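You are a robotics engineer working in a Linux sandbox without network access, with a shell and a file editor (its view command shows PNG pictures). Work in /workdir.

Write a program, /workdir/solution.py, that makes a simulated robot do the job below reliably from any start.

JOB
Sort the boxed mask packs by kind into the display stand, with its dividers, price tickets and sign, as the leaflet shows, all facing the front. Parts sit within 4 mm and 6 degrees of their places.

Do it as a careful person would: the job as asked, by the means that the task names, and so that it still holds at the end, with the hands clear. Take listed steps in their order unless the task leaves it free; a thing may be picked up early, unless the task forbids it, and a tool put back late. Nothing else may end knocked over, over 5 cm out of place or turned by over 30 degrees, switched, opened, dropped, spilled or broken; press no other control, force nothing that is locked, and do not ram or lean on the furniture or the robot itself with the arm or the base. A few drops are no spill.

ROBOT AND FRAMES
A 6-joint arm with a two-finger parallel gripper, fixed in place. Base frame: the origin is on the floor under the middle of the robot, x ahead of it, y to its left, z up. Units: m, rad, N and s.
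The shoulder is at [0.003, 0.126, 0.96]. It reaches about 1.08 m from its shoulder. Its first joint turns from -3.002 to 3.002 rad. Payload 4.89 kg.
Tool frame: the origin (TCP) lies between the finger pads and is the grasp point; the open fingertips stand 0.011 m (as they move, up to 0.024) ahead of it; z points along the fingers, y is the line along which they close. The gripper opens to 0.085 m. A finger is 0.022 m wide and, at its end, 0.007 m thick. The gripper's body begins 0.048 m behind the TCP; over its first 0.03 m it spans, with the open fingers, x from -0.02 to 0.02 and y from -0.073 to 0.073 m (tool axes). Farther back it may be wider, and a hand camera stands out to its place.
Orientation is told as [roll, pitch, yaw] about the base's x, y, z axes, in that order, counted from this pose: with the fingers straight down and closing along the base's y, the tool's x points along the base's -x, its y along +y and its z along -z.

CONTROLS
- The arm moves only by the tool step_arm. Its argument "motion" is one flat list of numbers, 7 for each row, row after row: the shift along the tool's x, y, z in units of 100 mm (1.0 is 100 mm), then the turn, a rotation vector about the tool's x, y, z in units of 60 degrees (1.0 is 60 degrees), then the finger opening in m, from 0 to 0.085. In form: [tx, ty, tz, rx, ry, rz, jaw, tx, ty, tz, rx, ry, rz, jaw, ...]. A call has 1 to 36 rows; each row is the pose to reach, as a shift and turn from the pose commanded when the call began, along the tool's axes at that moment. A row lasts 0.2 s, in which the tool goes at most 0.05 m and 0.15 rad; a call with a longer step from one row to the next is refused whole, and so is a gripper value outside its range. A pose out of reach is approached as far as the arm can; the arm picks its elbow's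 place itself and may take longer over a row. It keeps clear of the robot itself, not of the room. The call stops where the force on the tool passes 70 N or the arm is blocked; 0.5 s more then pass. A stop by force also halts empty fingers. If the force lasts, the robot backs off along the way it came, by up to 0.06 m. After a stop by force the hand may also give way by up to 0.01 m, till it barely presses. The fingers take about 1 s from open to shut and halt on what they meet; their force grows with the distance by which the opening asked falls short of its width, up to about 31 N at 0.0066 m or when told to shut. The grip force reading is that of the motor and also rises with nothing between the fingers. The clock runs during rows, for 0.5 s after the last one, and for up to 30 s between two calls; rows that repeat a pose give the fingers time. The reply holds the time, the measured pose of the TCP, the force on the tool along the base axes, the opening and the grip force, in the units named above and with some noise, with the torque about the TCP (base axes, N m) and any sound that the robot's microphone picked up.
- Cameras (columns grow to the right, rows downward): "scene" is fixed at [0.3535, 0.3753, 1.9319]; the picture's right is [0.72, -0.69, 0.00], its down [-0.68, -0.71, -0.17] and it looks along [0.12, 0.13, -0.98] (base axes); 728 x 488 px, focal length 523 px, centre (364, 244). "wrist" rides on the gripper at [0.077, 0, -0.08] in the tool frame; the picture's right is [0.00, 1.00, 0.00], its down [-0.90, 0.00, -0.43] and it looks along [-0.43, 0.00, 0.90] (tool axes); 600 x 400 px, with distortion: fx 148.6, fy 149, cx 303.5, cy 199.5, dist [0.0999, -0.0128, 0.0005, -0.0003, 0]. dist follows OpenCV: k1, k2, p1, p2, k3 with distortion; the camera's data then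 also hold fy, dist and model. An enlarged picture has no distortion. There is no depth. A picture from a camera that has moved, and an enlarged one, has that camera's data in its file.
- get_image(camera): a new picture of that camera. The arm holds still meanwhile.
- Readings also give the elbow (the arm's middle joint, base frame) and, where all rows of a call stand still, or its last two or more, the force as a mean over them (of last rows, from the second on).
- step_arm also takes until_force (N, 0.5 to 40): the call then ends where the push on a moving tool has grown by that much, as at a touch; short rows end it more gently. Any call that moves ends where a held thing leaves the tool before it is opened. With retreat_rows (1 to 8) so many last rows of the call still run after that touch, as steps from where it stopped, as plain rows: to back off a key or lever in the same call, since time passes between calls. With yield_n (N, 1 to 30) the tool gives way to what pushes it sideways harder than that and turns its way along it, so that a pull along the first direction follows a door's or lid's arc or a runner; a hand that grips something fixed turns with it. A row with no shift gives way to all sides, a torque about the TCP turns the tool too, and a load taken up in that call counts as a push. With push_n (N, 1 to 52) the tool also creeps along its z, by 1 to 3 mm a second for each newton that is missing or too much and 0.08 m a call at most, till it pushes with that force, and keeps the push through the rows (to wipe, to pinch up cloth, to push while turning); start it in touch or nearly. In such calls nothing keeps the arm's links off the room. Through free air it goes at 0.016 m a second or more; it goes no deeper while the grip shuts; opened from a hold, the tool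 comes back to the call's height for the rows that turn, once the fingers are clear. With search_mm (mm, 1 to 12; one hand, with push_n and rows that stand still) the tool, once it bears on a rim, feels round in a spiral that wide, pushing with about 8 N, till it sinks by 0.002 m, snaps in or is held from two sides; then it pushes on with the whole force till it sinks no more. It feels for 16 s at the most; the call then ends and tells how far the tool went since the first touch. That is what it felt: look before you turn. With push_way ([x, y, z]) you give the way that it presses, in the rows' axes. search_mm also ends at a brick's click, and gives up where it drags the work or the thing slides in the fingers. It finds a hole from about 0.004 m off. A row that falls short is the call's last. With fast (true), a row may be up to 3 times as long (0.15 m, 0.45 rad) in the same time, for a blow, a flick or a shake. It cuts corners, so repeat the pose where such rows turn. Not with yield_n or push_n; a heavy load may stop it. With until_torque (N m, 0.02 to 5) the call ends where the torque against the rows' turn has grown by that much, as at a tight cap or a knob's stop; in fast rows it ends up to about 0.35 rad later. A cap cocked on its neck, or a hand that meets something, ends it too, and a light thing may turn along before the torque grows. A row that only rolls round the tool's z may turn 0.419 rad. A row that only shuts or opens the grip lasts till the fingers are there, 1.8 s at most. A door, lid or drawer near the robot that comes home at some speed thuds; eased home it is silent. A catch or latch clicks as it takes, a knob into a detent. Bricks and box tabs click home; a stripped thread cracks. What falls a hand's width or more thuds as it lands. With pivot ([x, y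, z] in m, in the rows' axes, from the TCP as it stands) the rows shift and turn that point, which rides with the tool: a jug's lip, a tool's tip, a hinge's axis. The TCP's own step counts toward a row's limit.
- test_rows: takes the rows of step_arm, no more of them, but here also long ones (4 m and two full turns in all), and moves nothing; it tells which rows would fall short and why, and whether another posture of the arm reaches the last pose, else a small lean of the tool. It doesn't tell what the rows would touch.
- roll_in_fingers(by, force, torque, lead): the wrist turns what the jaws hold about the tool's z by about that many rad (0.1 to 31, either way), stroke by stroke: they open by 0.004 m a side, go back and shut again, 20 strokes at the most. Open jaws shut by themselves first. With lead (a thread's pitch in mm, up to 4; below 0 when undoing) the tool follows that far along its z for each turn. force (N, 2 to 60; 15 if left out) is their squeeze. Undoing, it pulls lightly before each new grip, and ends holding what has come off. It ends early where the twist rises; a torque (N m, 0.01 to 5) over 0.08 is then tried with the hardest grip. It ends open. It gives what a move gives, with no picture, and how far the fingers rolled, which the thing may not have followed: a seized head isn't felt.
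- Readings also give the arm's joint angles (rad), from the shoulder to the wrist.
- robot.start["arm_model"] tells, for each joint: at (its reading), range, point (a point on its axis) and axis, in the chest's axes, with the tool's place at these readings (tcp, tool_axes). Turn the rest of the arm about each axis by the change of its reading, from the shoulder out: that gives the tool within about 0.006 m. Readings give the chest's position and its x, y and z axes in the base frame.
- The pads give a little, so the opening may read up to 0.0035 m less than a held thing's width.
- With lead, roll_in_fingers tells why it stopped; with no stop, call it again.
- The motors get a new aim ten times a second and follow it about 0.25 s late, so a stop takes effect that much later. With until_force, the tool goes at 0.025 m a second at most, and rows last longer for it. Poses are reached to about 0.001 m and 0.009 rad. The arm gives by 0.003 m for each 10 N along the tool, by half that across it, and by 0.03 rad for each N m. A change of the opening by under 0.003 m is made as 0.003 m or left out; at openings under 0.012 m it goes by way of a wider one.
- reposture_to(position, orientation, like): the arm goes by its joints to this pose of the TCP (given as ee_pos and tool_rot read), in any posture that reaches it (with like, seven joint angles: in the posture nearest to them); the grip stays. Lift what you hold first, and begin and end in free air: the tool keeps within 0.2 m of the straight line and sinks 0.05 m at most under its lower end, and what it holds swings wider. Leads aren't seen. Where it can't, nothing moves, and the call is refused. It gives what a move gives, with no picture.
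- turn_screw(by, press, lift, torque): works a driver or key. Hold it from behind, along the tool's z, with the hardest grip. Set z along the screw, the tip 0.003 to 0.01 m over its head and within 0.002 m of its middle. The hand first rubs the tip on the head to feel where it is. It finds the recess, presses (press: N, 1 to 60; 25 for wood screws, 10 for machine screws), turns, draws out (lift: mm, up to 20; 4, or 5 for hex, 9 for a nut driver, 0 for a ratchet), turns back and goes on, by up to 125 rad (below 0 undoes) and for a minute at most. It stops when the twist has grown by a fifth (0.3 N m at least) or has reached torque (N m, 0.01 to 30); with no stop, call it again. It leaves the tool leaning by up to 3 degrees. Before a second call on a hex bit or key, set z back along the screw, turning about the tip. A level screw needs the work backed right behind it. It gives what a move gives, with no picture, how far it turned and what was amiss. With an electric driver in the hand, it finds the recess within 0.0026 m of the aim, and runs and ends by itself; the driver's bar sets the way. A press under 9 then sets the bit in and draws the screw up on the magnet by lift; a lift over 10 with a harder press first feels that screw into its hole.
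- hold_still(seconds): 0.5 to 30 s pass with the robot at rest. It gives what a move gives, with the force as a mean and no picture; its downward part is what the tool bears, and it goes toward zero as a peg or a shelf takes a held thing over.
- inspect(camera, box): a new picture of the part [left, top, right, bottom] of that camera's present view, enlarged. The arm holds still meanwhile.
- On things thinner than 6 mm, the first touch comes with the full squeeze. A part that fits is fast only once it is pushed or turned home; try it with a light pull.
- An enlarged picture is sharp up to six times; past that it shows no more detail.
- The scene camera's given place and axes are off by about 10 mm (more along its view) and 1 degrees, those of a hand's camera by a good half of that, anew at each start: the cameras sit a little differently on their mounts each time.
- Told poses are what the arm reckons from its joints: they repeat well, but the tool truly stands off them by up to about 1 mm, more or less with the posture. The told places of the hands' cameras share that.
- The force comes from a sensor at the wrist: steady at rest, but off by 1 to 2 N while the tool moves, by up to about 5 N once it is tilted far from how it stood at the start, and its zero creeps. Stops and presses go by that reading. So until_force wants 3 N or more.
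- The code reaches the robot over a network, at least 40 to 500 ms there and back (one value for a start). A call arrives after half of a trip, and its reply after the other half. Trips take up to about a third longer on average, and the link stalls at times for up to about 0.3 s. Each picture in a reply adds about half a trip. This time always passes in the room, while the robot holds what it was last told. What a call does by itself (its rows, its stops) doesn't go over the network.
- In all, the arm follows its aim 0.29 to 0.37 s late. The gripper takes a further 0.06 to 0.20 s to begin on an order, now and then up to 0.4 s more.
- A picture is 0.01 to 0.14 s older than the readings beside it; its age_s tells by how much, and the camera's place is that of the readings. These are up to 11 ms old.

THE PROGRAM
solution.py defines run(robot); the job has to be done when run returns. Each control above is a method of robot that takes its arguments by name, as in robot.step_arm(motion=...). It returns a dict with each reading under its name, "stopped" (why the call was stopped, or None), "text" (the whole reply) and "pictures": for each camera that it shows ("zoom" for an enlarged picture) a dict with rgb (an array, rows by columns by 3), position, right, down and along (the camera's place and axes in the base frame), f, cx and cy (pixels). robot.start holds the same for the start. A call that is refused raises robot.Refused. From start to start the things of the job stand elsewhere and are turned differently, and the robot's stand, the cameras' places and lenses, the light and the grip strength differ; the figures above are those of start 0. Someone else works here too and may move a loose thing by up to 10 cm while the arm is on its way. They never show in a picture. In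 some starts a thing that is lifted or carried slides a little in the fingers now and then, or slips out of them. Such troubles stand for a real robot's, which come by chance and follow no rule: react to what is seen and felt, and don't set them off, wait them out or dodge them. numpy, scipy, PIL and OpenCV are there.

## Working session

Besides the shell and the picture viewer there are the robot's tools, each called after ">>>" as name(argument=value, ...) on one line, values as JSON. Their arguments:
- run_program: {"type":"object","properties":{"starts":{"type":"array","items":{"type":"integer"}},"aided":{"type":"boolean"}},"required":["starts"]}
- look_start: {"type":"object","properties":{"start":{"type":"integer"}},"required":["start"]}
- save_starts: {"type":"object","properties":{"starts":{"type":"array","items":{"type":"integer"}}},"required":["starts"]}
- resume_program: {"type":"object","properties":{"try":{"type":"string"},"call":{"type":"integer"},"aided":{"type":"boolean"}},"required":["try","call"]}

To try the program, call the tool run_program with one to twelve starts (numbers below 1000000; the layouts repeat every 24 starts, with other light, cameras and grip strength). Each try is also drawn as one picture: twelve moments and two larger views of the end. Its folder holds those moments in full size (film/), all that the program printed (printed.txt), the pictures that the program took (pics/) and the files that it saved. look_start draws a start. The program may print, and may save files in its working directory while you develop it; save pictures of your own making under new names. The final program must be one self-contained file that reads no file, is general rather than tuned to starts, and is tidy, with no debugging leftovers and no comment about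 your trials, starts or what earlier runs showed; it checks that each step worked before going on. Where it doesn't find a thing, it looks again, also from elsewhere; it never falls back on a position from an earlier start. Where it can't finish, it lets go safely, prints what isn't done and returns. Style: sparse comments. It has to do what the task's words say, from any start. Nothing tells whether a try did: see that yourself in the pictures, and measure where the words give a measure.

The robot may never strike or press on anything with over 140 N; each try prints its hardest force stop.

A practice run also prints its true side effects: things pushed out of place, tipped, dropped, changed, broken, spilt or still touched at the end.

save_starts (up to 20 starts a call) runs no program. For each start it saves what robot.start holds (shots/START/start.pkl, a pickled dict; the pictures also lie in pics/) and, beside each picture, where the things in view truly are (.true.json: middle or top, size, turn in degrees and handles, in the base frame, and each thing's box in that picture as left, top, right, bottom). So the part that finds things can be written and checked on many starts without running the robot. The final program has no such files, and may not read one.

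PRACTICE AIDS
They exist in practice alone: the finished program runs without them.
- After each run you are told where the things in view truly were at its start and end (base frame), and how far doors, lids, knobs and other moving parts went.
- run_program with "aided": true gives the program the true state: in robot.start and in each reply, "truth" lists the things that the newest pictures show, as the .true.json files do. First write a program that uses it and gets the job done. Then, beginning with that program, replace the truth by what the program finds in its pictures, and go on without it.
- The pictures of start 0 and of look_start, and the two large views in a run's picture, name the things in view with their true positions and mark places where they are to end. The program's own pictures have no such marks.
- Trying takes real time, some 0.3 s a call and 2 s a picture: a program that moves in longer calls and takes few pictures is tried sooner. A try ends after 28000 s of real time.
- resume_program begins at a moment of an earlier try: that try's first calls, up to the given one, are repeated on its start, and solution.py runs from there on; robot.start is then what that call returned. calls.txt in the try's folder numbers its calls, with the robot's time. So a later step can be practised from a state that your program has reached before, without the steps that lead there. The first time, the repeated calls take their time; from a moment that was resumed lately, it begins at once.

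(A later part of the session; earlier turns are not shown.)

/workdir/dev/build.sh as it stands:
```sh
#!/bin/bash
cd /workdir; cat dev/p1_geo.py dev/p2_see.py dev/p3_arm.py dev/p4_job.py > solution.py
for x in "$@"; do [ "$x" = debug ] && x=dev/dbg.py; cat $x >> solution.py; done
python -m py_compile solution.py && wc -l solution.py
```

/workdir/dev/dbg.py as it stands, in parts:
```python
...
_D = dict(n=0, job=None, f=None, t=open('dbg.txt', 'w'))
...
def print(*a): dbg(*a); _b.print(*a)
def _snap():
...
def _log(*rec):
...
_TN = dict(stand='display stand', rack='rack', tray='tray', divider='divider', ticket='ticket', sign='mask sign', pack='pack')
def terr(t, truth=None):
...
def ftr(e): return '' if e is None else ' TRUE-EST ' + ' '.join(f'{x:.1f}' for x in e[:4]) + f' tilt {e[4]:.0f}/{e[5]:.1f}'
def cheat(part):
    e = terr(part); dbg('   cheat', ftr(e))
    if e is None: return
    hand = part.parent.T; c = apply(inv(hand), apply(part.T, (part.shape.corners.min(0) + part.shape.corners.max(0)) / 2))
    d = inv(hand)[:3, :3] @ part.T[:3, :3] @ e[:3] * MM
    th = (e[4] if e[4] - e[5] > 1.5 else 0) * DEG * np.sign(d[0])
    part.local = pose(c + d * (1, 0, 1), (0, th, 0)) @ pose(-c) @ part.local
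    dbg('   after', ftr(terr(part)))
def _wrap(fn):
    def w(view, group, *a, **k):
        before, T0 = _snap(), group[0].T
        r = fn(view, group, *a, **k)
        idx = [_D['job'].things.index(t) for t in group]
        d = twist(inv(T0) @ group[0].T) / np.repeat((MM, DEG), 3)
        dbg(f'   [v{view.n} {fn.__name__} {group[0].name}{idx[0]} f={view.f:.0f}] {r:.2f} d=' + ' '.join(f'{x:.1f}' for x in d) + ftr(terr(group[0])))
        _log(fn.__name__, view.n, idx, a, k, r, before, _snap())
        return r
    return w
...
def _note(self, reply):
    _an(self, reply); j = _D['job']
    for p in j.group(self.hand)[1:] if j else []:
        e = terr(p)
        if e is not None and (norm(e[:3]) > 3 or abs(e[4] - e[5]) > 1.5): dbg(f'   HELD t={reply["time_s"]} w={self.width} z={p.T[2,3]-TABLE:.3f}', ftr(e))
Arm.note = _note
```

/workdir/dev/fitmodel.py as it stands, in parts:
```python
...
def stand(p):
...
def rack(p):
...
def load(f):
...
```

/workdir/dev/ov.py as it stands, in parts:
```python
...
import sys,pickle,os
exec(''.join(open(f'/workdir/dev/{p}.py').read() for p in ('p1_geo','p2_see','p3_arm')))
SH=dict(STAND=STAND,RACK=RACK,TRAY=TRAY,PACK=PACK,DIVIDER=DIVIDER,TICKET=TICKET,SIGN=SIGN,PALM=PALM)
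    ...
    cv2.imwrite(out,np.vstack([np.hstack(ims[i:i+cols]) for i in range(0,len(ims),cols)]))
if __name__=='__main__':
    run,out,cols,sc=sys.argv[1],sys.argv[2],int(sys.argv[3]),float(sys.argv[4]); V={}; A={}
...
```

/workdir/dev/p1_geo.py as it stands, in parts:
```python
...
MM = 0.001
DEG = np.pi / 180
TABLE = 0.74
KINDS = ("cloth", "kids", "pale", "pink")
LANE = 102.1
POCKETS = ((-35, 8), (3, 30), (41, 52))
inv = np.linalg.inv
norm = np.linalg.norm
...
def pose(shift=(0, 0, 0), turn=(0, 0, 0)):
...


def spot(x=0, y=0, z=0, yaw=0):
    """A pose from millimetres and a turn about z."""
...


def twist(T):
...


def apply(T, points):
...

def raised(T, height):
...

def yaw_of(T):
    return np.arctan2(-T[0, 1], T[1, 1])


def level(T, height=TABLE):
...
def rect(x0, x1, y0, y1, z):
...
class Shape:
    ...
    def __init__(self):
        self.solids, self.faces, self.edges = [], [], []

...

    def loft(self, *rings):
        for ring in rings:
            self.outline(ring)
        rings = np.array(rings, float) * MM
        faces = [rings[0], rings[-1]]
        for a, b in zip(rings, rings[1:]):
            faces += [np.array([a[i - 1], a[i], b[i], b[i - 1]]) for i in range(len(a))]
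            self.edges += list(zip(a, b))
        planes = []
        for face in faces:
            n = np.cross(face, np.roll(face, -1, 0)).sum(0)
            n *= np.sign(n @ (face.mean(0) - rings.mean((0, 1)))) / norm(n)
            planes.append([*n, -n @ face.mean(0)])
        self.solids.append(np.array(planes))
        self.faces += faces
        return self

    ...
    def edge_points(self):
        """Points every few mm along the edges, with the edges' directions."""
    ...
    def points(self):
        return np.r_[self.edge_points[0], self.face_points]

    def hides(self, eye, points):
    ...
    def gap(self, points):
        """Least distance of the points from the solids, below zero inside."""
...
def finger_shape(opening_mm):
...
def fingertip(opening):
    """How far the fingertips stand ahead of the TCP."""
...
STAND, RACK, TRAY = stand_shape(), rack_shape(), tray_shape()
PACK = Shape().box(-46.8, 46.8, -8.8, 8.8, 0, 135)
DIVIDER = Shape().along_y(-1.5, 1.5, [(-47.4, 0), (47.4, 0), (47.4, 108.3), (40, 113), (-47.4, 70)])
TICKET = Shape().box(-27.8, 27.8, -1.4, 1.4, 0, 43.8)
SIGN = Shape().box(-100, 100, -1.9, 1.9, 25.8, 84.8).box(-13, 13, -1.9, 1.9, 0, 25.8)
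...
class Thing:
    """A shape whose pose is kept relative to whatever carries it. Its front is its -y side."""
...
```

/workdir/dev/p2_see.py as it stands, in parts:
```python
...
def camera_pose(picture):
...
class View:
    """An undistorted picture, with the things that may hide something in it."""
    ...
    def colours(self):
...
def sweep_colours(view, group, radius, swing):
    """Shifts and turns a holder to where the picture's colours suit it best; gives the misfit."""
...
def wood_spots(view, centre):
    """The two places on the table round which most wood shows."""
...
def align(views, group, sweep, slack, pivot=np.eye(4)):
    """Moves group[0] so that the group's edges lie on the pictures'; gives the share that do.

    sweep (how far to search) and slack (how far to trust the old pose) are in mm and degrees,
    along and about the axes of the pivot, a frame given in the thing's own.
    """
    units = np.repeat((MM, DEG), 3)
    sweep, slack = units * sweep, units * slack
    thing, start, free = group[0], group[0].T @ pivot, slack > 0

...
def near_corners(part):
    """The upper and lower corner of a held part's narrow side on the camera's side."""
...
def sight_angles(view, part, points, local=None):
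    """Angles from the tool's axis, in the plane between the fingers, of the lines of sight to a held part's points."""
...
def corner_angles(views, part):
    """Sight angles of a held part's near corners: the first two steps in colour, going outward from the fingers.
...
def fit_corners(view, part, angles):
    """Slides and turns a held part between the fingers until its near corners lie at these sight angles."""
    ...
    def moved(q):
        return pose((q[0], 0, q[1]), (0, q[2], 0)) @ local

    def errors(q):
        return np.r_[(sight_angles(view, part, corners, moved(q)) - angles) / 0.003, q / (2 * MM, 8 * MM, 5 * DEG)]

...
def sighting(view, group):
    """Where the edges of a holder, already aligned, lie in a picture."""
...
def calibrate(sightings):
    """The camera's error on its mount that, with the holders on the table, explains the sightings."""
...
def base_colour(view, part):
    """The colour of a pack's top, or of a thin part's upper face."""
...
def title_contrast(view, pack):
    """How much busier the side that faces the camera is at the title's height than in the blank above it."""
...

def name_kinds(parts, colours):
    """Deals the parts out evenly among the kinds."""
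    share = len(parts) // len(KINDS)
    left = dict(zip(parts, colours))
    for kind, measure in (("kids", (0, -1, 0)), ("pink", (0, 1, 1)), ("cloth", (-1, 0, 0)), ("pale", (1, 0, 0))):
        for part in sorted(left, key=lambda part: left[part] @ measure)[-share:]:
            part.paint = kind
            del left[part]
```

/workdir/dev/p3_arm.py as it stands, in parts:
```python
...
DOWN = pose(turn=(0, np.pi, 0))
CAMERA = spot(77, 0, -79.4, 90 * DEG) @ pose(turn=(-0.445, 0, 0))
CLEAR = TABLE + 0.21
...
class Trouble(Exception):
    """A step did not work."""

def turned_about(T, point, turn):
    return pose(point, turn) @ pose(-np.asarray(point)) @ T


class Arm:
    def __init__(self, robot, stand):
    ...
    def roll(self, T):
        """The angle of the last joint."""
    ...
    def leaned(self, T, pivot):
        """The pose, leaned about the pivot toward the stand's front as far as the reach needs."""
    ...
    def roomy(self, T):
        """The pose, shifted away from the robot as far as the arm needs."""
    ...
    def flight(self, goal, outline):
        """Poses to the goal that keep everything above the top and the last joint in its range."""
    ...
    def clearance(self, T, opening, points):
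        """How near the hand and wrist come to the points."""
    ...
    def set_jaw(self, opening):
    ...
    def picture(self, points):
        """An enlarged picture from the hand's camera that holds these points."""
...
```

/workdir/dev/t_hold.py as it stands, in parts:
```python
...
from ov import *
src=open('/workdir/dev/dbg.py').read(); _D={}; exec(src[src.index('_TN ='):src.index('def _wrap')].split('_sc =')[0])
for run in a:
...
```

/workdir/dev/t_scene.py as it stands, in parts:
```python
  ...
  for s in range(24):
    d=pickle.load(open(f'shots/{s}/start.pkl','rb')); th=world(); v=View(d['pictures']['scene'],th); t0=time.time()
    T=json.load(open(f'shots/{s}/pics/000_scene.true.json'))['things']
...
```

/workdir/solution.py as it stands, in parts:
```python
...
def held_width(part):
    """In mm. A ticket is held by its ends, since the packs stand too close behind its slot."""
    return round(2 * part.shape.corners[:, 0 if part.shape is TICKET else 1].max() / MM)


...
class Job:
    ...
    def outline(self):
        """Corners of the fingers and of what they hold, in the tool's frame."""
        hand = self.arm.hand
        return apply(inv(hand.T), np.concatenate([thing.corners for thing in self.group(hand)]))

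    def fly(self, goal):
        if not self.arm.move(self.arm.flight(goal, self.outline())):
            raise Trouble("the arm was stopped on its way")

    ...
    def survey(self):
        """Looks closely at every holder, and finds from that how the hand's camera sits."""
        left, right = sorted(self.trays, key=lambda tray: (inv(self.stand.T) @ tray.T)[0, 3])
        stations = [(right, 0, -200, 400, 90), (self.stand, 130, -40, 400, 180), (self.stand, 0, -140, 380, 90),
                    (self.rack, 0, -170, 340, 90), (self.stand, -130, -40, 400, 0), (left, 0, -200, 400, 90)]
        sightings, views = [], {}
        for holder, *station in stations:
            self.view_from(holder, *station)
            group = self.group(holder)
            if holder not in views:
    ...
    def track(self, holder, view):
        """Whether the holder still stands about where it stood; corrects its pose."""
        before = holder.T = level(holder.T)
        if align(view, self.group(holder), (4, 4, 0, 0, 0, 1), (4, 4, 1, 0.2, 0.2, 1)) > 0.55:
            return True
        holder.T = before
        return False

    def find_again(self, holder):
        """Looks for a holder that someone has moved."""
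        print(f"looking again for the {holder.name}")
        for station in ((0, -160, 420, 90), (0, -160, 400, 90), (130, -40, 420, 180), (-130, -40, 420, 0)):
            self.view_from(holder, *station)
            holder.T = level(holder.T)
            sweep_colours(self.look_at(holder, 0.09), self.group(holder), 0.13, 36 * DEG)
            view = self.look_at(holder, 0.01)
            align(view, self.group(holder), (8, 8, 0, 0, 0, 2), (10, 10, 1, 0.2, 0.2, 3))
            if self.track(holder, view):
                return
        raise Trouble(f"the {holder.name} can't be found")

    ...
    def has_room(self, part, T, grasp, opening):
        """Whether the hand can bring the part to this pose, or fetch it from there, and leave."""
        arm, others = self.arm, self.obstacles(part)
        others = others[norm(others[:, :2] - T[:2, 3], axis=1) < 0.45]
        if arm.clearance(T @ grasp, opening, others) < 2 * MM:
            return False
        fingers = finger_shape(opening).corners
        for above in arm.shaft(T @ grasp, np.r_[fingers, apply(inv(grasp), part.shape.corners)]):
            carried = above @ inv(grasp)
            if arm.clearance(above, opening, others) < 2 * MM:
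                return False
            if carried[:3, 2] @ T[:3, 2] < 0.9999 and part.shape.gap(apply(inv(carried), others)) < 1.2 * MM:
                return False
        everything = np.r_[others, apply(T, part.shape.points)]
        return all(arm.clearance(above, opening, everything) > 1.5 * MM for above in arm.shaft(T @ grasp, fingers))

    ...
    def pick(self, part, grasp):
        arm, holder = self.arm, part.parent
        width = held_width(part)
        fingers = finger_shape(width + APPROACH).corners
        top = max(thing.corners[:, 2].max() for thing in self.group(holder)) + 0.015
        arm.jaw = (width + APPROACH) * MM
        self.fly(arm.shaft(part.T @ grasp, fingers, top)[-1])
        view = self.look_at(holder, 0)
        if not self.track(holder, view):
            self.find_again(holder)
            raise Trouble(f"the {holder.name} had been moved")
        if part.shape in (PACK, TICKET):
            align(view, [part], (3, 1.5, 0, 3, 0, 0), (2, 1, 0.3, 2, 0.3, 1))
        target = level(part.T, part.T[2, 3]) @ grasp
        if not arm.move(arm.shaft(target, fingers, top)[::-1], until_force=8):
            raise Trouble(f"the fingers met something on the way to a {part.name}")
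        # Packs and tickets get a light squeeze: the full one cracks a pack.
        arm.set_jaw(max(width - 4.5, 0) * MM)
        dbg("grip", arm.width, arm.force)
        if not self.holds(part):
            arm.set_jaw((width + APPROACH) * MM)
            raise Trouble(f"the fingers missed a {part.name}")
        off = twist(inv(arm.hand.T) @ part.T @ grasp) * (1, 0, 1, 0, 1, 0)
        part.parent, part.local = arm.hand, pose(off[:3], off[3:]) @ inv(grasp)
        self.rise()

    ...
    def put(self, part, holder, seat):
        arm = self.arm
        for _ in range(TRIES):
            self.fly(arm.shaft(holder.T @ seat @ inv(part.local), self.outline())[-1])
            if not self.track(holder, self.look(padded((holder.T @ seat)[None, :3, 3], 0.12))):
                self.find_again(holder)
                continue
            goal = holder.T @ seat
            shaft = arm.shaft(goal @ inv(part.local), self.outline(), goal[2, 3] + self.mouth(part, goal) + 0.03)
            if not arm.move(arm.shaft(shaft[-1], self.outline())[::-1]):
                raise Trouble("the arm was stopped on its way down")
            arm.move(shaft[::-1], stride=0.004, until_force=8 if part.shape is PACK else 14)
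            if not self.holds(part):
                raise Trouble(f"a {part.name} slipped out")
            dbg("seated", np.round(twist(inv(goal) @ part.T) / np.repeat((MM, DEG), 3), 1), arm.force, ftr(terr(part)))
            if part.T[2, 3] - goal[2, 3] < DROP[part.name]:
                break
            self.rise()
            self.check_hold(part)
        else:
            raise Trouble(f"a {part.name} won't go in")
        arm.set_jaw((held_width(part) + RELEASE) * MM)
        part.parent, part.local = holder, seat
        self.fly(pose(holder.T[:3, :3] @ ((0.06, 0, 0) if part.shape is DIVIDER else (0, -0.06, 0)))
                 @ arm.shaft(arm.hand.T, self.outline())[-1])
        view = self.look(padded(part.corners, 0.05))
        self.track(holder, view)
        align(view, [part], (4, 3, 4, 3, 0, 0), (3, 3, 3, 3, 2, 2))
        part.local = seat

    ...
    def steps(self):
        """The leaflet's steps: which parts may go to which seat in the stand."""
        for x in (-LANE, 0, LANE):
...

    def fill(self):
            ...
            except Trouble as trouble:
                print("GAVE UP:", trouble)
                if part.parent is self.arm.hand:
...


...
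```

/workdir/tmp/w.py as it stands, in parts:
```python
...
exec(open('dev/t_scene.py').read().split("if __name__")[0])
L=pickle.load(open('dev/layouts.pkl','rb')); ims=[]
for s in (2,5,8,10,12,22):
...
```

```bash
cd /workdir && python - <<'E'
s=open('dev/p2_see.py').read()
s=s.replace("return pose((q[0], 0, q[1]), (0, q[2], 0)) @ local\n","return turned_about(local, (0, 0, 0.008), (0, q[2], 0)) @ pose((q[0], 0, q[1]))\n").replace("q / (2 * MM, 8 * MM, 5 * DEG)]","q / (1.5 * MM, 15 * MM, 5 * DEG)]")
open('dev/p2_see.py','w').write(s)
s=open('dev/p3_arm.py').read()
t='''def turned_about(T, point, turn):
    return pose(point, turn) @ pose(-np.asarray(point)) @ T


'''
s=s.replace(t,''); open('dev/p3_arm.py','w').write(s)
s=open('dev/p1_geo.py').read(); s=s.replace("def yaw_of(T):",t+"def yaw_of(T):"); open('dev/p1_geo.py','w').write(s)
E
cat > dev/p4_job.py <<'E'


# The job

APPROACH, RELEASE = 12, 8
# Stopped less than this above its seat, a part is inside its socket and sinks home when let go.
DROP = {"divider": 0.033, "pack": 0.03, "ticket": 0.007, "sign": 0.02}
NOWHERE = pose((0, 0, -1))


def padded(points, margin):
    return np.concatenate([points + margin * np.array(d) for d in ((1, 1, 0), (1, -1, 0), (-1, 1, 0), (-1, -1, 0))])


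def upright(T):
    return T[2, 2] > 0.997


def held_width(part):
    """In mm. A ticket is held by its ends, since the packs stand too close behind its slot."""
    return round(2 * part.shape.corners[:, 0 if part.shape is TICKET else 1].max() / MM)


def ticket_grasps():
    """Fingertip poses on a ticket's ends: from its top, aslant with one corner of the pads, or on its face."""
    for heading in (90 * DEG, -90 * DEG):
        for tilt in (0, 0.15, 0.3, -0.15):
            yield spot(0, 0, 43) @ pose(turn=(tilt, 0, 0)) @ spot(0, 0, -19, heading)
    for tilt in (0.42, 0.52, 0.65, 0.8, 1.0, 1.2, np.pi / 2):
        depth = 7 if tilt < 1.5 else -3.5
        for side, heading in itertools.product((1, -1), (90 * DEG, -90 * DEG)):
            corner = spot(0, side * depth, np.interp(tilt, (0.4, 0.8), (26, 35)))
            yield corner @ pose(turn=(side * tilt, 0, 0)) @ spot(0, -side * 11, 0, heading)


def grasps(part):
    """Tool poses in the part's frame, the handiest first. Off its middle, the camera sees its foot."""
    tilts = sorted(np.arange(-7, 8) * 0.15, key=abs)
    if part.shape is TICKET:
        tips = list(ticket_grasps())
    elif part.shape is DIVIDER:
        tips = [spot(-17, 0, 75) @ pose(turn=(0, tilt, 0)) @ spot(z=-19) for tilt in tilts]
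    else:
        z, aside = (123, 0) if part.shape is PACK else (73, 45)
        options = sorted(itertools.product(tilts, (1, -1)), key=lambda o: abs(o[0]) + 0.35 * (o[0] * o[1] > 0))
        tips = [spot(42 * np.sin(tilt) - aside * side, 0, z) @ pose(turn=(0, tilt, 0)) @ spot(0, 0, -19, np.arccos(side))
                for tilt, side in options]
    return [tip @ DOWN @ pose((0, 0, -fingertip(held_width(part) * MM))) for tip in tips]


class Job:
    def __init__(self, robot):
        self.stand, self.rack = Thing("stand", STAND, "stand"), Thing("rack", RACK, "rack")
        self.robot, self.arm, self.mount = robot, Arm(robot, self.stand), np.eye(4)
        self.trays = [Thing("tray", TRAY, "wood") for _ in range(2)]
        self.holders = [self.stand, self.rack, *self.trays]
        self.dividers = [Thing("divider", DIVIDER, "divider", self.rack, spot(x, 0, 7)) for x in (-120, 0, 120)]
        self.tickets = [Thing("ticket", TICKET, "any", self.rack, spot(x, -38, 7)) for x in (-135, -45, 45, 135)]
        self.sign = Thing("sign", SIGN, "sign", self.rack, spot(0, 38, 9))
        self.packs = [Thing("pack", PACK, "any", tray, spot(0, 43 * slot, 4))
                      for tray in self.trays for slot in np.arange(-2.5, 3)]
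        self.parts = [*self.dividers, *self.packs, *self.tickets, self.sign]
        self.things = [self.arm.hand, *self.holders, *self.parts]
        self.homes = {part: (part.parent, part.local) for part in self.parts}
        self.missing = {}

    def group(self, holder):
        return [holder] + [part for part in self.parts if part.parent is holder]

    def obstacles(self, *but):
        return np.concatenate([apply(t.T, t.shape.points) for t in self.holders + self.parts if t not in but])

    def outline(self):
        """Corners of the fingers and of what they hold, in the tool's frame."""
        hand = self.arm.hand
        return apply(inv(hand.T), np.concatenate([thing.corners for thing in self.group(hand)]))

    def holds(self, part):
        return abs(self.arm.width / MM - held_width(part)) < 1.6

    def lose(self, part):
        self.missing[part] = part.corners.mean(0)
        part.parent, part.local = None, NOWHERE

    def feel(self, poses, **stops):
        """Moves; tells whether the last pose was reached, and checks that the load is still there."""
        arrived = self.arm.move(poses, **stops)
        for part in self.group(self.arm.hand)[1:]:
            if not self.holds(part):
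                self.lose(part)
                raise Trouble(f"a {part.name} slipped out of the fingers")
        return arrived

    def go(self, poses, **stops):
        if not self.feel(poses, **stops):
            raise Trouble("the arm was stopped on its way")

    def above(self, T):
        """The tool's pose at flying height over this one."""
        self.arm.top = max(CLEAR, *[part.corners[:, 2].max() + 0.02 for part in self.group(self.stand)])
        return self.arm.shaft(T, self.outline())[-1]

    def fly(self, goal):
        self.above(goal)
        self.go(self.arm.flight(goal, self.outline()))

    def rise(self):
        self.above(self.arm.hand.T)
        self.go(self.arm.shaft(self.arm.hand.T, self.outline())[1:])

    def step_aside(self, x, y):
        self.fly(self.above(self.arm.roomy(pose(self.stand.T[:3, :3] @ (x, y, 0)) @ self.above(self.arm.hand.T))))

    def view_from(self, frame, x, y, z, heading):
        """Puts the camera at a place in this frame, with the fingers down."""
        T = self.arm.roomy(frame @ spot(x, y, z, heading * DEG) @ DOWN @ pose(-CAMERA[:3, 3]))
        self.fly(self.above(self.arm.leaned(T, (T @ CAMERA)[:3, 3])))

    def look(self, points):
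        return View(self.arm.picture(points), self.things, self.mount)

    def look_at(self, holder, margin):
        return self.look(padded(np.concatenate([thing.corners for thing in self.group(holder)]), margin))

    # Finding things

    def find_from_above(self, side):
        camera = camera_pose(self.robot.start["pictures"]["scene"])
        aim = camera[:3, 3] + camera[:3, 2] * (TABLE - camera[2, 3]) / camera[2, 2]
        bearing = np.arctan2(aim[1], aim[0]) + side * 60 * DEG
        self.fly(self.arm.roomy(spot(420 * np.cos(bearing), 420 * np.sin(bearing), 1080, bearing) @ DOWN))
        view = View(self.robot.get_image(camera="scene")["pictures"]["scene"], self.holders + self.parts)
        places = list(wood_spots(view, aim))
        middle = np.mean(places, 0)
        misfits = []
        for holder, place, radius in zip(self.holders, [middle, middle, *places], (0.25, 0.3, 0.11, 0.11)):
            holder.T = pose(place, (0, 0, np.arctan2(middle[1], middle[0]) - 90 * DEG))
            misfits.append(sweep_colours(view, self.group(holder), radius, 42 * DEG))
        dbg("scene", np.round(misfits, 2))
        return max(misfits) < 0.34

    def survey(self):
        """Looks closely at every holder, and finds from that how the hand's camera sits."""
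        left, right = sorted(self.trays, key=lambda tray: (inv(self.stand.T) @ tray.T)[0, 3])
        stations = [(right, 0, -200, 400, 90), (self.stand, 130, -40, 400, 180), (self.stand, 0, -140, 380, 90),
                    (self.rack, 0, -170, 340, 90), (self.stand, -130, -40, 400, 0), (left, 0, -200, 400, 90)]
        sightings, views = [], {}
        for holder, *station in stations:
            self.view_from(holder.T, *station)
            group = self.group(holder)
            if holder not in views:
                sweep_colours(self.look_at(holder, 0.05), group, 0.13, 18 * DEG)
                self.view_from(holder.T, *station)
            views[holder] = view = self.look_at(holder, 0.01)
            sweep_colours(view, group, 0.024, 6 * DEG)
            align([view], group, (8, 8, 6 if sightings else 22, 0, 0, 2), (10, 10, 10, 1.5, 1.5, 3))
            align([view], group, (3, 3, 3, 0, 0, 0.5), (10, 10, 10, 1.5, 1.5, 3))
            sightings.append(sighting(view, group))
            holder.T = level(holder.T)
            self.mount, error = calibrate(sightings)
        dbg("mount", np.round(twist(self.mount) * 1000, 1), "error", np.round(error, 2))
        for view in views.values():
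            view.things = self.holders + self.parts
        for part in self.parts:
            part.colour = base_colour(views[part.parent], part)
        name_kinds(self.packs)
        name_kinds(self.tickets)
        contrasts = [title_contrast(views[pack.parent], pack) for pack in self.packs]
        dbg([(pack.paint, round(float(c), 1)) for pack, c in zip(self.packs, contrasts)])
        for pack, contrast in zip(self.packs, contrasts):
            if contrast < 1.7:
                pack.local = pack.local @ spot(yaw=np.pi)
        self.homes = {part: (part.parent, part.local) for part in self.parts}
        dbg([ticket.paint for ticket in self.tickets])

    def track(self, holder, views):
        """Whether the holder still stands about where it stood; corrects its pose."""
        before = holder.T = level(holder.T)
        if align(views, self.group(holder), (4, 4, 0, 0, 0, 1), (4, 4, 1, 0.2, 0.2, 1)) > 0.55:
            return True
        holder.T = before
        return False

    def find_again(self, holder):
        """Looks for a holder that someone has moved."""
        print(f"looking again for the {holder.name}")
        for station in ((0, -160, 420, 90), (0, -160, 400, 90), (130, -40, 420, 180), (-130, -40, 420, 0)):
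            self.view_from(holder.T, *station)
            holder.T = level(holder.T)
            sweep_colours(self.look_at(holder, 0.09), self.group(holder), 0.13, 36 * DEG)
            view = self.look_at(holder, 0.01)
            align([view], self.group(holder), (8, 8, 0, 0, 0, 2), (10, 10, 1, 0.2, 0.2, 3))
            if self.track(holder, [view]):
                return
        raise Trouble(f"the {holder.name} can't be found")

    def sees(self, part, views, sweep, slack):
        """Whether the part shows, with its outline and its colour, about where it should be; corrects its pose."""
        before = part.local
        if align(views, [part], sweep, slack) > 0.68:
            off = min((np.abs(base_colour(view, part) - part.colour) / (0.9, 0.35, 0.35)).max() for view in views)
            dbg("   colour", part.name, part.paint, np.round(base_colour(views[0], part) - part.colour, 2))
            if off < 1:
                return True
        part.local = before
        return False

    def find_part(self, part, seat):
        """Looks for a part that is not where it should be: in its seat, in its old slot, or lying about."""
        near = self.missing[part] * (1, 1, 0) + (0, 0, TABLE)
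        frame, views = pose(near, (0, 0, yaw_of(self.stand.T))), []
        for station in ((0, -130, 380, 90), (90, -30, 380, 180)):
            self.view_from(frame, *station)
            views.append(self.look(padded(np.array([near, near + (0, 0, 0.15)]), 0.11)))
        for view in views:
            view.things = self.holders + self.parts
        for holder, place in ((self.stand, seat), self.homes[part]):
            if norm((holder.T @ place)[:2, 3] - near[:2]) < 0.1:
                if not self.track(holder, views):
                    return self.find_again(holder)
                part.parent, part.local = holder, place
                if self.sees(part, views, (5, 2, 8, 6, 3, 0), (3, 2, 3, 3, 3, 1)):
                    del self.missing[part]
                    return
                part.parent, part.local = None, NOWHERE
        report_lost(part, near)
        raise Trouble(f"a {part.name} is not to be seen")

    # Planning

    def opening(self, part, holder):
        return held_width(part) + (RELEASE if holder is self.stand and part is not self.sign else APPROACH)

    def has_room(self, part, T, grasp, opening):
        """Whether the hand can bring the part to this pose, or fetch it from there, and leave."""
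        arm, others = self.arm, self.obstacles(part)
        others = others[norm(others[:, :2] - T[:2, 3], axis=1) < 0.45]
        if arm.clearance(T @ grasp, opening, others) < 2 * MM:
            return False
        fingers = finger_shape(opening).corners
        for above in arm.shaft(T @ grasp, np.r_[fingers, apply(inv(grasp), part.shape.corners)]):
            carried = above @ inv(grasp)
            if arm.clearance(above, opening, others) < 2 * MM:
                return False
            leans = carried[:3, 2] @ T[:3, 2] < 0.9999 and carried[2, 3] > T[2, 3] + 0.01
            if leans and part.shape.gap(apply(inv(carried), others)) < 1.2 * MM:
                return False
        everything = np.r_[others, apply(T, part.shape.points)] if upright(T) else others
        return all(arm.clearance(above, opening, everything) > 1.5 * MM for above in arm.shaft(T @ grasp, fingers))

    def entries(self, part, seat):
        """Where a part may be let go: on its seat, or, a sign beyond the upright reach, leaning in the post's mouth."""
        yield self.stand, seat
        for lean in (4, 6, 8, 10, 12) if part is self.sign else ():
            yield self.stand, seat @ spot(z=23) @ pose(turn=(lean * DEG, 0, 0)) @ spot(z=-7)

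    def spare_seats(self, part):
        """Free places where a part can be set down to be taken another way."""
        slots = [self.homes[other] for other in self.parts if other.shape is part.shape]
        if part.shape is PACK:
            slots.append((self.rack, spot(0, 0, 24.8)))
        seats = [(holder, place @ spot(yaw=yaw)) for holder, place in slots for yaw in (0, np.pi)]
        if part.shape is TICKET:
            seats += [(tray, spot(0, y, 43.4, yaw) @ pose(turn=(side * 90 * DEG, 0, 0)) @ spot(z=-32))
                      for tray in self.trays for y in (-21.5, 64.5) for yaw in (0, np.pi) for side in (1, -1)]
        others = [other for other in self.parts if other is not part]
        return [(holder, place) for holder, place in seats
                if all(part.shape.gap(apply(inv(holder.T @ place), apply(o.T, o.shape.points))) > 0.005 for o in others)]

    def next_move(self, part, seat, stops):
        """The place to take a part to next, and the grasp: its seat, or a spare one if no grasp suits both ends."""
        goals, options = list(self.entries(part, seat)), grasps(part)
        places = [(part.parent, part.local), *goals, *(self.spare_seats(part) if stops else ())]

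        @functools.cache
        def room(index, option):
            holder, place = places[index]
            T = place if holder is None else level(holder.T) @ place
            return self.has_room(part, T, options[option], self.opening(part, holder))

        def link(a, b):
            return next((i for i in range(len(options)) if room(b, i) and room(a, i)), None)

        targets = range(1, len(goals) + 1)
        for _ in range(stops + 1):
            for index in targets:
                if (option := link(0, index)) is not None:
                    return *places[index], options[option]
            targets = [a for a in range(len(goals) + 1, len(places)) if any(link(a, b) is not None for b in targets)]
        return None

    # Handling

    def pick(self, part, grasp):
        arm, holder = self.arm, part.parent
        opening = self.opening(part, holder)
        fingers = finger_shape(opening).corners
        top = max(thing.corners[:, 2].max() for thing in self.group(holder or self.rack) + [part]) + 0.015
        arm.jaw = opening * MM
        self.fly(arm.shaft(part.T @ grasp, fingers, top)[-1])
        view = self.look_at(holder, 0) if holder else self.look(padded(part.corners, 0.04))
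        if holder and not self.track(holder, [view]):
            self.find_again(holder)
            raise Trouble(f"the {holder.name} had been moved")
        if part.shape in (PACK, TICKET):
            fits = ((3, 1.5, 0, 3, 0, 0), (2, 1, 0.3, 2, 0.3, 1)) if part.T[2, 2] > 0.9 else ((3, 0, 3, 0, 3, 0), (2, 0.5, 2, 1, 2, 1))
            if not self.sees(part, [view], *fits):
                self.lose(part)
                raise Trouble(f"a {part.name} is not where it was")
        target = (level(part.T, part.T[2, 3]) if part.shape is PACK and upright(part.T) else part.T) @ grasp
        if not self.feel(arm.shaft(target, fingers, top)[::-1], until_force=8):
            raise Trouble(f"the fingers met something on the way to a {part.name}")
        if abs(grasp[1, 2]) > 0.99:
            self.feel([raised(target, -0.008)], stride=0.002, until_force=4)
        # Packs and tickets get a light squeeze: the full one cracks a pack.
        arm.set_jaw(max(held_width(part) - 4.5, 0) * MM)
        dbg("grip", arm.width, arm.force)
        if not self.holds(part):
            arm.set_jaw(opening * MM)
            self.lose(part)
            raise Trouble(f"the fingers missed a {part.name}")
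        off = twist(inv(arm.hand.T) @ part.T @ grasp) * (1, 0, 1, 0, 1, 0)
        part.parent, part.local = arm.hand, pose(off[:3], off[3:]) @ inv(grasp)
        self.rise()

    def check_hold(self, part):
        """Finds how a part has slid in the fingers, from pictures of it against several backgrounds."""
        views = []
        for y in (0, -0.06, -0.06):
            self.step_aside(0, y)
            corners = part.corners if part.shape is TICKET else apply(part.T, near_corners(part))
            views.append(self.look(padded(np.r_[corners, corners - (0, 0, 0.02)], 0.018)))
        for view in views:
            view.T = views[-1].T
        if part.shape is TICKET:
            return align(views, [part], (0, 4, 14, 14, 0, 0), (1, 2, 8, 8, 1, 1), spot(z=33)) > 0.6
        angles = corner_angles(views, part)
        dbg("gauge", np.round(1000 * (angles - sight_angles(views[0], part, near_corners(part)))), ftr(terr(part)))
        if np.isfinite(angles).all():
            fit_corners(views[0], part, angles)
            dbg("   after", ftr(terr(part)))
        return np.isfinite(angles).all()

    def mouth(self, part, goal):
        """The height at which a part that is lowered to this pose first comes near something."""
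        corners, points = apply(goal, part.shape.corners), self.obstacles(part)
        foot = apply(inv(level(goal)), corners[corners[:, 2] < corners[:, 2].min() + 0.01])
        near = np.abs(apply(inv(level(goal)), points)[:, :2]) < np.abs(foot[:, :2]).max(0) + 0.007
        return points[near.all(1), 2].max(initial=goal[2, 3])

    def lower(self, part, holder, place):
        """Lowers a held part, feeling its way; tells whether it is far enough down to be let go."""
        arm, goal = self.arm, holder.T @ place
        shaft = arm.shaft(goal @ inv(part.local), self.outline(), self.mouth(part, goal) + 0.03)
        self.go(arm.shaft(shaft[-1], self.outline())[::-1])
        self.feel(shaft[::-1], stride=0.004, until_force=8 if part.shape is PACK else 14)
        dbg("seated", np.round(twist(inv(goal) @ part.T) / np.repeat((MM, DEG), 3), 1), ftr(terr(part)))
        return part.T[2, 3] - goal[2, 3] < (DROP[part.name] if upright(goal) or part is not self.sign else 0.005)

    def straighten(self, sign):
        """Pushes a sign that leans in the post's mouth upright with the front finger, so that it sinks home."""
        arm = self.arm
        tips = apply(arm.hand.T, [(0, 0, fingertip(arm.width))])[0]
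        aim = apply(inv(self.stand.T), tips) * (1, 0, 1) + (0, 0.0795 + arm.width / 2, 0)
        aim = apply(self.stand.T, aim)
        self.feel([arm.leaned(pose(aim - tips) @ arm.hand.T, aim)], stride=0.003, until_force=5)
        arm.set_jaw(0.04)

    def put(self, part, holder, place, seat):
        arm = self.arm
        for _ in range(4):
            self.fly(self.above(holder.T @ place @ inv(part.local)))
            if not self.track(holder, [self.look(padded((holder.T @ place)[None, :3, 3], 0.12))]):
                self.find_again(holder)
            elif self.lower(part, holder, place):
                break
            elif not self.check_hold(part) and part.shape is PACK:
                raise Trouble("a pack has turned in the fingers")
        else:
            raise Trouble(f"a {part.name} won't go in")
        arm.set_jaw(self.opening(part, holder) * MM)
        part.parent, part.local = holder, seat if holder is self.stand else place
        if holder is self.stand and not upright(place):
            self.straighten(part)
        self.step_aside(*((0.06, 0) if part.shape is DIVIDER else (0, -0.06)))
        view = self.look(padded(part.corners, 0.05))
        self.track(holder, [view])
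        sweep = (4, 3, 4, 3, 0, 0) if holder is self.stand else (20, 3, 3, 3, 2, 0)
        if not self.sees(part, [view], sweep, (sweep[0], 3, 3, 3, 2, 2)):
            self.lose(part)
            raise Trouble(f"a {part.name} is not where it was put")

    def press(self, part):
        """Presses lightly on a part that stands proud of its seat."""
        arm = self.arm
        arm.jaw, fingers = 0.0, finger_shape(0).corners
        top = part.T @ spot(0, 0, 91 if part.shape is DIVIDER else 0)
        tip = pose((0, 0, part.corners[:, 2].max() - part.T[2, 3] if part.shape is not DIVIDER else 0)) @ top
        T = arm.leaned(tip @ DOWN @ pose((0, 0, -fingertip(0))), tip[:3, 3])
        self.fly(raised(T, 0.012))
        self.feel([raised(T, -0.02)], stride=0.003, until_force=8)
        self.rise()
        self.lose(part)

    def misplacement(self, part, seat):
        """How far a part's middle is off its seat, in mm, and how far it is turned, in degrees."""
        middle = pose(part.shape.corners.mean(0))
        return twist(inv(self.stand.T @ seat @ middle) @ part.T @ middle) / np.repeat((MM, DEG), 3)

    def transfer(self, part, seat):
        """Works on a part until it is seen on its seat; tells whether it is."""
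        troubles = 0
        while troubles < 7:
            try:
                if part.parent is self.arm.hand:
                    refuge = (self.rack, spot(0, 0, 24.8)) if part.shape is PACK else self.homes[part]
                    self.put(part, *min([(refuge[0], refuge[1] @ spot(yaw=yaw)) for yaw in (0, np.pi)],
                                        key=lambda r: abs(self.arm.roll(r[0].T @ r[1] @ inv(part.local)))), seat)
                    continue
                if part in self.missing:
                    self.find_part(part, seat)
                    continue
                off = np.abs(self.misplacement(part, seat))
                dbg("   off", np.round(off, 1)) if off[:3].max() < 50 else None
                if (off < (4, 4, 4.5, 6, 6, 6)).all():
                    part.parent, part.local = self.stand, seat
                    return True
                if (off < (4, 4, 20, 6, 6, 6)).all():
                    self.press(part)
                    troubles += 1
                    continue
                move = self.next_move(part, seat, 0) or self.next_move(part, seat, 2)
                if move is None:
                    print(f"there is no way to hold a {part.name}")
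                    break
                holder, place, grasp = move
                dbg("===", part.name, part.paint, holder.name, np.round(place[:3, 3] * 1000), "grasp", np.round(grasp[:3, 2], 2), round(grasp[0, 0], 1))
                self.pick(part, grasp)
                troubles += 0.5
                self.put(part, holder, place, seat)
            except (Trouble, self.robot.Refused) as trouble:
                print(trouble)
                troubles += 1
        return False

    def steps(self):
        """The leaflet's steps: which parts may go to which seat in the stand."""
        for x in (-LANE, 0, LANE):
            yield self.dividers, spot(x, 3, 8, 90 * DEG)
        for lane, kind in enumerate(KINDS):
            for y, floor in POCKETS:
                yield [pack for pack in self.packs if pack.paint == kind], spot((lane - 1.5) * LANE, y, floor)
        for lane, kind in enumerate(KINDS):
            yield [ticket for ticket in self.tickets if ticket.paint == kind], spot((lane - 1.5) * LANE, -81, 10)
        yield [self.sign], spot(0, 82, 164)

    def fill(self):
        seats = {}
        for parts, seat in self.steps():
            parts = sorted((part for part in parts if part not in seats),
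                           key=lambda part: (part.local[0, 0] > 0, -norm(part.T[:2, 3])))
            part = next((part for part in parts if self.next_move(part, seat, 0)), parts[0])
            seats[part] = seat
            if not self.transfer(part, seat):
                print("GAVE UP:", part.name, part.paint)
                if part.parent is self.arm.hand:
                    return


def run(robot):
    job = Job(robot)
    job.find_from_above(-1) or job.find_from_above(1)
    job.survey()
    job.fill()
E
python - <<'E'
s=open('/workdir/dev/p2_see.py').read()
a=s.index('def name_kinds')
s=s[:a]+'''def name_kinds(parts):
    """Deals the parts out evenly among the kinds, by their colours."""
    share, left = len(parts) // len(KINDS), list(parts)
    for kind, measure in (("kids", (0, -1, 0)), ("pink", (0, 1, 1)), ("cloth", (-1, 0, 0)), ("pale", (1, 0, 0))):
        left.sort(key=lambda part: part.colour @ measure)
        for _ in range(share):
            left.pop().paint = kind
'''
open('/workdir/dev/p2_see.py','w').write(s)
s=open('/workdir/dev/dbg.py').read()
a=s.index('def cheat'); b=s.index('def _wrap')
s=s[:a]+'''def report_lost(part, near):
    j = _D['job']; cand = [x for x in _D.get('truth') or [] if _TN[part.name] in x['name']]
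    cand = [x for x in cand if all(norm(np.array(x['centre']) - p.corners.mean(0)) > 0.012 for p in j.parts if p.name == part.name and p is not part)]
    for x in cand[:2]:
        print('LOST', x['name'], 'stand frame', np.round(apply(inv(j.stand.T), np.array(x['centre'])) * 1000), 'from drop', np.round((x['centre'] - near) @ j.stand.T[:3, :3] * 1000), 'yaw', round(x['yaw'] - yaw_of(j.stand.T) / DEG), 'tilt', x['tilt'])
'''+s[b:]
s=s.replace('''        dbg(f'   [v{view.n} {fn.__name__}''','''        ns = [v.n for v in view] if isinstance(view, list) else [view.n]; view = view[-1] if isinstance(view, list) else view
        dbg(f'   [v{view.n} {fn.__name__}''').replace("_log(fn.__name__, view.n, idx, a, k, r, before, _snap())","for n in ns: _log(fn.__name__, n, idx, a, k, r, before, _snap())")
s=s.replace("if e is not None and (norm(e[:3]) > 3 or","if e is not None and norm(e[:3]) < 30 and (norm(e[:3]) > 3.5 or")
open('/workdir/dev/dbg.py','w').write(s)
E
cat > dev/t_plan.py <<'E'
import pickle,time,sys
exec(''.join(open(f'/workdir/dev/{p}.py').read() for p in ('p1_geo','p2_see','p3_arm','p4_job')))
def dbg(*a): pass
L=pickle.load(open('dev/layouts.pkl','rb'))
def mk(s):
    class R: start=pickle.load(open(f'shots/{s}/start.pkl','rb'))
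    j=Job(R)
    for h,(c,y) in zip(j.holders,L[s]): h.T=pose((c[0],c[1],TABLE),(0,0,y*DEG))
    for p,k in zip(j.packs+j.tickets,'kids cloth pale cloth kids cloth pink pale kids pink pale pink kids pink cloth pale'.split()): p.paint=k
    for i in (3,7): j.packs[i].local=j.packs[i].local@spot(yaw=np.pi)
    return j
def route(j,p,seat):
    o=''
    for _ in range(4):
        m=j.next_move(p,seat,0) or j.next_move(p,seat,2)
        if m is None: return o+'!!'
        h,pl,g=m
        o+=(('L' if g[0,0]<0 else 'R')+'%d'%round(-np.arcsin(g[0,2])/0.15)) if p.name!='ticket' else ('F' if g[1,0]<0 or g[2,0]>0.9 else 'B')+'%d'%round(np.arctan2(g[1,2],-g[2,2])/DEG)
        if h is j.stand: return o+('' if upright(pl) else '/%d'%round(np.arccos(pl[2,2])/DEG))
        o+='>'+h.name[0]+'>'; p.parent,p.local=h,pl
    return o+'??'
if __name__=='__main__':
  for s in map(int,sys.argv[1:]) if sys.argv[1:] else range(24):
    j=mk(s); o=f'{s}: '; t0=time.time(); seats={}
    for parts,seat in j.steps():
        parts=sorted((p for p in parts if p not in seats),key=lambda part: (part.local[0, 0] > 0, -norm(part.T[:2, 3])))
        p=next((p for p in parts if j.next_move(p,seat,0)),parts[0]); seats[p]=seat
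        r=route(j,p,seat)
        if r not in ('L0','R0','F9'): o+=p.name[0]+(str(j.packs.index(p)) if p in j.packs else '')+r+' '
        p.parent,p.local=j.stand,seat
    print(o,f'{time.time()-t0:.0f}s')
E
python dev/t_plan.py
```

```text
0: p3L-1 p5L3 p1R3 p4R2 p8R1 sR3/8  3s
1:  1s
2: p5R3 p4L1  2s
3: p5R1  1s
4:  1s
5: p5R1  1s
6:  1s
7: p5R1  1s
8:  1s
9: p5R3 p4L1  2s
10: p5R2  1s
11: sR-1  1s
12: p5R1  1s
13: p5R3 p4R1  2s
14:  1s
15: p5L5 p1R3 p4R2 sR4  2s
16: p5R1  1s
17: p5R5 p1R1 p3L-1>t>R3 p4L3 p8R1 sR3  3s
18: p5R2 p4R1  2s
19: p5R2  1s
20: p3L-1 p5R5 p1R1 p4R2 sR3  2s
21: p5R2  1s
22: p5R2 p1R2 sL5/6  2s
23:  1s
```

```bash
cd /workdir
cat > dev/t_flat.py <<'E'
import sys; a=sys.argv[1:]; sys.argv=['x']; sys.path.insert(0,'/workdir/dev')
from t_plan import *
def flat(x,y,z,yaw,up,slope=0): return spot(x,y,z+1.4,yaw*DEG)@pose(turn=(-up*90*DEG+slope*DEG,0,0))@spot(z=-22)
for s in map(int,a):
    j=mk(s); seats={}
    for parts,seat in list(j.steps())[:16]:
        p=next(p for p in parts if p not in seats); seats[p]=seat; p.parent,p.local=j.stand,seat
    p=j.tickets[0]; seat=spot(-51,-81,10); o=f'{s}: '; t0=time.time()
    gap=(inv(j.rack.T)@j.stand.T)[1,3]*1000
    for name,T in [('rail up',j.rack.T@flat(-135,-3,24.8,0,1)),('rail down',j.rack.T@flat(-135,-3,24.8,180,-1)),('front down',j.rack.T@flat(-135,-80,0,10,-1)),('front up',j.rack.T@flat(-135,-80,0,-40,1)),('gap',j.stand.T@flat(-51,-116,0,5,-1)),('gap up',j.stand.T@flat(-51,-116,0,0,1)),('trough',j.rack.T@flat(-45,-14,18,0,1,50))]:
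        p.parent,p.local=None,T; o+=f'{name}: {route(j,p,seat)} | '
    print(o,f'gap {gap:.0f} {time.time()-t0:.0f}s')
E
python dev/t_flat.py 0 3 8 23
```

```text
0: rail up: !! | rail down: !! | front down: !! | front up: !! | gap: !! | gap up: !! | trough: F46>r>F9 |  gap 190 19s
3: rail up: !! | rail down: !! | front down: !! | front up: !! | gap: !! | gap up: !! | trough: F46>r>F9 |  gap 193 19s
8: rail up: !! | rail down: !! | front down: !! | front up: !! | gap: !! | gap up: !! | trough: F46>r>F9 |  gap 183 22s
23: rail up: !! | rail down: !! | front down: !! | front up: !! | gap: !! | gap up: !! | trough: F46>r>F9 |  gap 174 23s
```

```bash
cd /workdir && cat > tmp/t1.py <<'E'
import sys; sys.argv=['x']; sys.path.insert(0,'/workdir/dev')
from t_plan import *
def flat(x,y,z,yaw,up,slope=0): return spot(x,y,z+1.4,yaw*DEG)@pose(turn=(-up*90*DEG+slope*DEG,0,0))@spot(z=-22)
j=mk(3); seats={}
for parts,seat in list(j.steps())[:16]:
    p=next(p for p in parts if p not in seats); seats[p]=seat; p.parent,p.local=j.stand,seat
p=j.tickets[0]; seat=spot(-51,-81,10); G=grasps(p)
nm=lambda g:('F' if g[1,0]<0 or g[2,0]>0.9 else 'B')+'%d'%round(np.arctan2(g[1,2],-g[2,2])/DEG)
def show(n,T,op=68): print(n,[nm(g) for g in G if j.has_room(p,T,g,op)])
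show('rail',j.rack.T@flat(-135,-3,24.8,0,1)); show('front',j.rack.T@flat(-135,-80,0,10,-1)); show('seat',j.stand.T@seat,64)
for h,pl in j.spare_seats(p)[:12]: show(h.name,h.T@pl)
h,pl=j.spare_seats(p)[6]; T=h.T@pl
for g in G[8:]: print(nm(g),round(j.arm.clearance(T@g,68,j.obstacles(p))*1000,1),end=' ')
E
python tmp/t1.py
```

```text
rail ['F90', 'F90']
front ['F-90']
seat ['F9', 'F17']
rack ['F0', 'F9', 'F17', 'F-9', 'B0', 'B9', 'B17', 'B-9', 'F24', 'B24', 'F-24', 'F30', 'B30', 'F37', 'B37', 'F46', 'B46']
rack ['F0', 'F9', 'F-9', 'B0', 'B9', 'B17', 'B-9', 'B24', 'F-24', 'B-24', 'F-30', 'B-30', 'F-37', 'B-37', 'F-46', 'B-46']
rack ['F0', 'F9', 'F17', 'F-9', 'F24', 'F-24', 'F30', 'F37', 'F46']
rack ['B0', 'B9', 'B17', 'B-9', 'B24', 'B-24', 'B-30', 'B-37', 'B-46']
tray ['F-90', 'B-90']
tray ['F90', 'F90']
tray ['F-90', 'B-90']
tray ['F90', 'F90']
tray ['F-90', 'B-90']
tray ['F90', 'F90']
tray ['F-90', 'B-90']
tray ['F90', 'F90']
F24 -1000.0 B24 -1000.0 F-24 -1000.0 B-24 -1000.0 F30 -1000.0 B30 -1000.0 F-30 -1000.0 B-30 -1000.0 F37 -1000.0 B37 -1000.0 F-37 -1000.0 B-37 -1000.0 F46 -1000.0 B46 -1000.0 F-46 -1000.0 B-46 -1000.0 F57 -1000.0 B57 -1000.0 F-57 -1000.0 B-57 -1000.0 F69 -1000.0 F69 -1000.0 F-69 -1.0 B-69 -1.0 F90 -1000.0 F90 -1000.0 F-90 7.9 B-90 7.9 
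```

```bash
cd /workdir && python - <<'E'
s=open('dev/p1_geo.py').read()
s=s.replace("self.solids, self.faces, self.edges = [], [], []","self.solids, self.faces, self.edges, self.holes = [], [], [], []")
s=s.replace('''    def loft(self, *rings):''','''    def hole(self, *bounds):
        self.holes.append(np.array(rect(*bounds)) * MM)
        return self.outline(rect(*bounds))

    def loft(self, *rings):''')
s=s.replace('''        return np.r_[self.edge_points[0], self.face_points]
''','''        faces = self.face_points
        for hole in self.holes:
            faces = faces[((faces < hole.min(0) - MM) | (faces > hole.max(0) + MM)).any(1)]
        return np.r_[self.edge_points[0], faces]
''')
import re
s=re.sub(r"\.outline\(rect\((?!\*)([^()]*)\)\)",r".hole(\1)",s)
open('dev/p1_geo.py','w').write(s)
s=open('dev/p4_job.py').read()
a=s.index("    for tilt in (0.42"); b=s.index("def grasps")
s=s[:a]+'''    for tilt in (0.45, 0.6, 0.75, 0.9, 1.1, 1.3, np.pi / 2):
        depth, height = (9 * np.sin(2 * tilt), 28.5 - 9 * np.cos(2 * tilt)) if tilt < 1.5 else (-2.5, 35)
        for side, heading in itertools.product((1, -1), (90 * DEG, -90 * DEG)):
            yield spot(0, side * depth, height) @ pose(turn=(side * tilt, 0, 0)) @ spot(0, -side * 11, 0, heading)


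'''+s[b:]
s=s.replace("@ spot(z=-32))","@ spot(z=-27))")
open('dev/p4_job.py','w').write(s)
E
grep -n "hole" dev/p1_geo.py | head -12; python dev/t_flat.py 0 3 8 17 23
```

```text
68:        self.solids, self.faces, self.edges, self.holes = [], [], [], []
75:    def hole(self, *bounds):
76:        self.holes.append(np.array(rect(*bounds)) * MM)
132:        for hole in self.holes:
133:            faces = faces[((faces < hole.min(0) - MM) | (faces > hole.max(0) + MM)).any(1)]
166:        s.hole(x - 30.2, x + 30.2, -84.1, -77.9, 21)
168:    return s.box(-24, 24, 74, 90, 8, 190).hole(-16.3, 16.3, 77.3, 86.7, 190)
175:        s.hole(x - 30.7, x + 30.7, -41.4, -34.6, 16.8)
177:        s.hole(x - 50.2, x + 50.2, -3.5, 3.5, 24.8)
184:        s.hole(-51, 51, y - 12.2, y + 12.2, 42)
0: rail up: F90>t>F26>r>F9 | rail down: F-90>t>B-26>r>F9 | front down: F-90>t>B-26>r>F9 | front up: !! | gap: !! | gap up: !! | trough: F90>t>F26>r>F9 |  gap 190 39s
3: rail up: F90>t>F34>r>F9 | rail down: F-90>t>B-34>r>F9 | front down: F-90>t>B-34>r>F9 | front up: !! | gap: !! | gap up: !! | trough: F90>t>F34>r>F9 |  gap 193 41s
8: rail up: F90>t>F26 | rail down: B-90>t>B-43>r>F9 | front down: F-90>t>B-43>r>F9 | front up: !! | gap: F-90>t>B-43>r>F9 | gap up: !! | trough: F90>t>F26 |  gap 183 37s
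17: rail up: F90>t>F34>r>F9 | rail down: F-90>t>B-34>r>F9 | front down: F-90>t>B-34>r>F9 | front up: !! | gap: !! | gap up: !! | trough: F90>t>F34>r>F9 |  gap 228 36s
23: rail up: F90>t>F34>r>F9 | rail down: F-90>t>B-26>r>F9 | front down: F-90>t>B-26>r>F9 | front up: !! | gap: !! | gap up: !! | trough: F90>t>F34>r>F9 |  gap 174 37s
```

```bash
cd /workdir && python - <<'E'
s=open('dev/p4_job.py').read()
a=s.index("    for tilt in (0.45"); b=s.index("def grasps")
s=s[:a]+'''    for tilt, side, heading in itertools.product((0.45, 0.6, 0.75, 0.9, 1.1), (1, -1), headings):
        corner = spot(0, side * 9 * np.sin(2 * tilt), 28.5 - 9 * np.cos(2 * tilt))
        yield corner @ pose(turn=(side * tilt, 0, 0)) @ spot(0, -side * 11, 0, heading)
    for lean, side, heading in itertools.product((0, 0.14, -0.14, 0.27, -0.27), (1, -1), headings):
        yield spot(0, -side * (2.5 + 11 * abs(lean)), 22) @ pose(turn=(side * np.pi / 2 + lean, 0, 0)) @ spot(yaw=heading)


'''+s[b:]
s=s.replace('''    for heading in (90 * DEG, -90 * DEG):
        for tilt in (0, 0.15, 0.3, -0.15):
            yield spot(0, 0, 43) @ pose(turn=(tilt, 0, 0)) @ spot(0, 0, -19, heading)
''','''    headings = (90 * DEG, -90 * DEG)
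    for heading, tilt in itertools.product(headings, (0, 0.15, 0.3, -0.15)):
        yield spot(0, 0, 43) @ pose(turn=(tilt, 0, 0)) @ spot(0, 0, -19, heading)
''').replace("abs(grasp[1, 2]) > 0.99","abs(grasp[1, 2]) > 0.95")
open('dev/p4_job.py','w').write(s)
E
python dev/t_flat.py 3 23; dev/build.sh debug
```

```text
3: rail up: F90>t>F34>r>F9 | rail down: F-90>t>B-34>r>F9 | front down: F-90>t>B-34>r>F9 | front up: !! | gap: !! | gap up: !! | trough: !! |  gap 193 38s
23: rail up: F90>t>F34>r>F9 | rail down: F-90>t>B-26>r>F9 | front down: F-90>t>B-26>r>F9 | front up: !! | gap: !! | gap up: !! | trough: !! |  gap 174 42s
1303 solution.py
```

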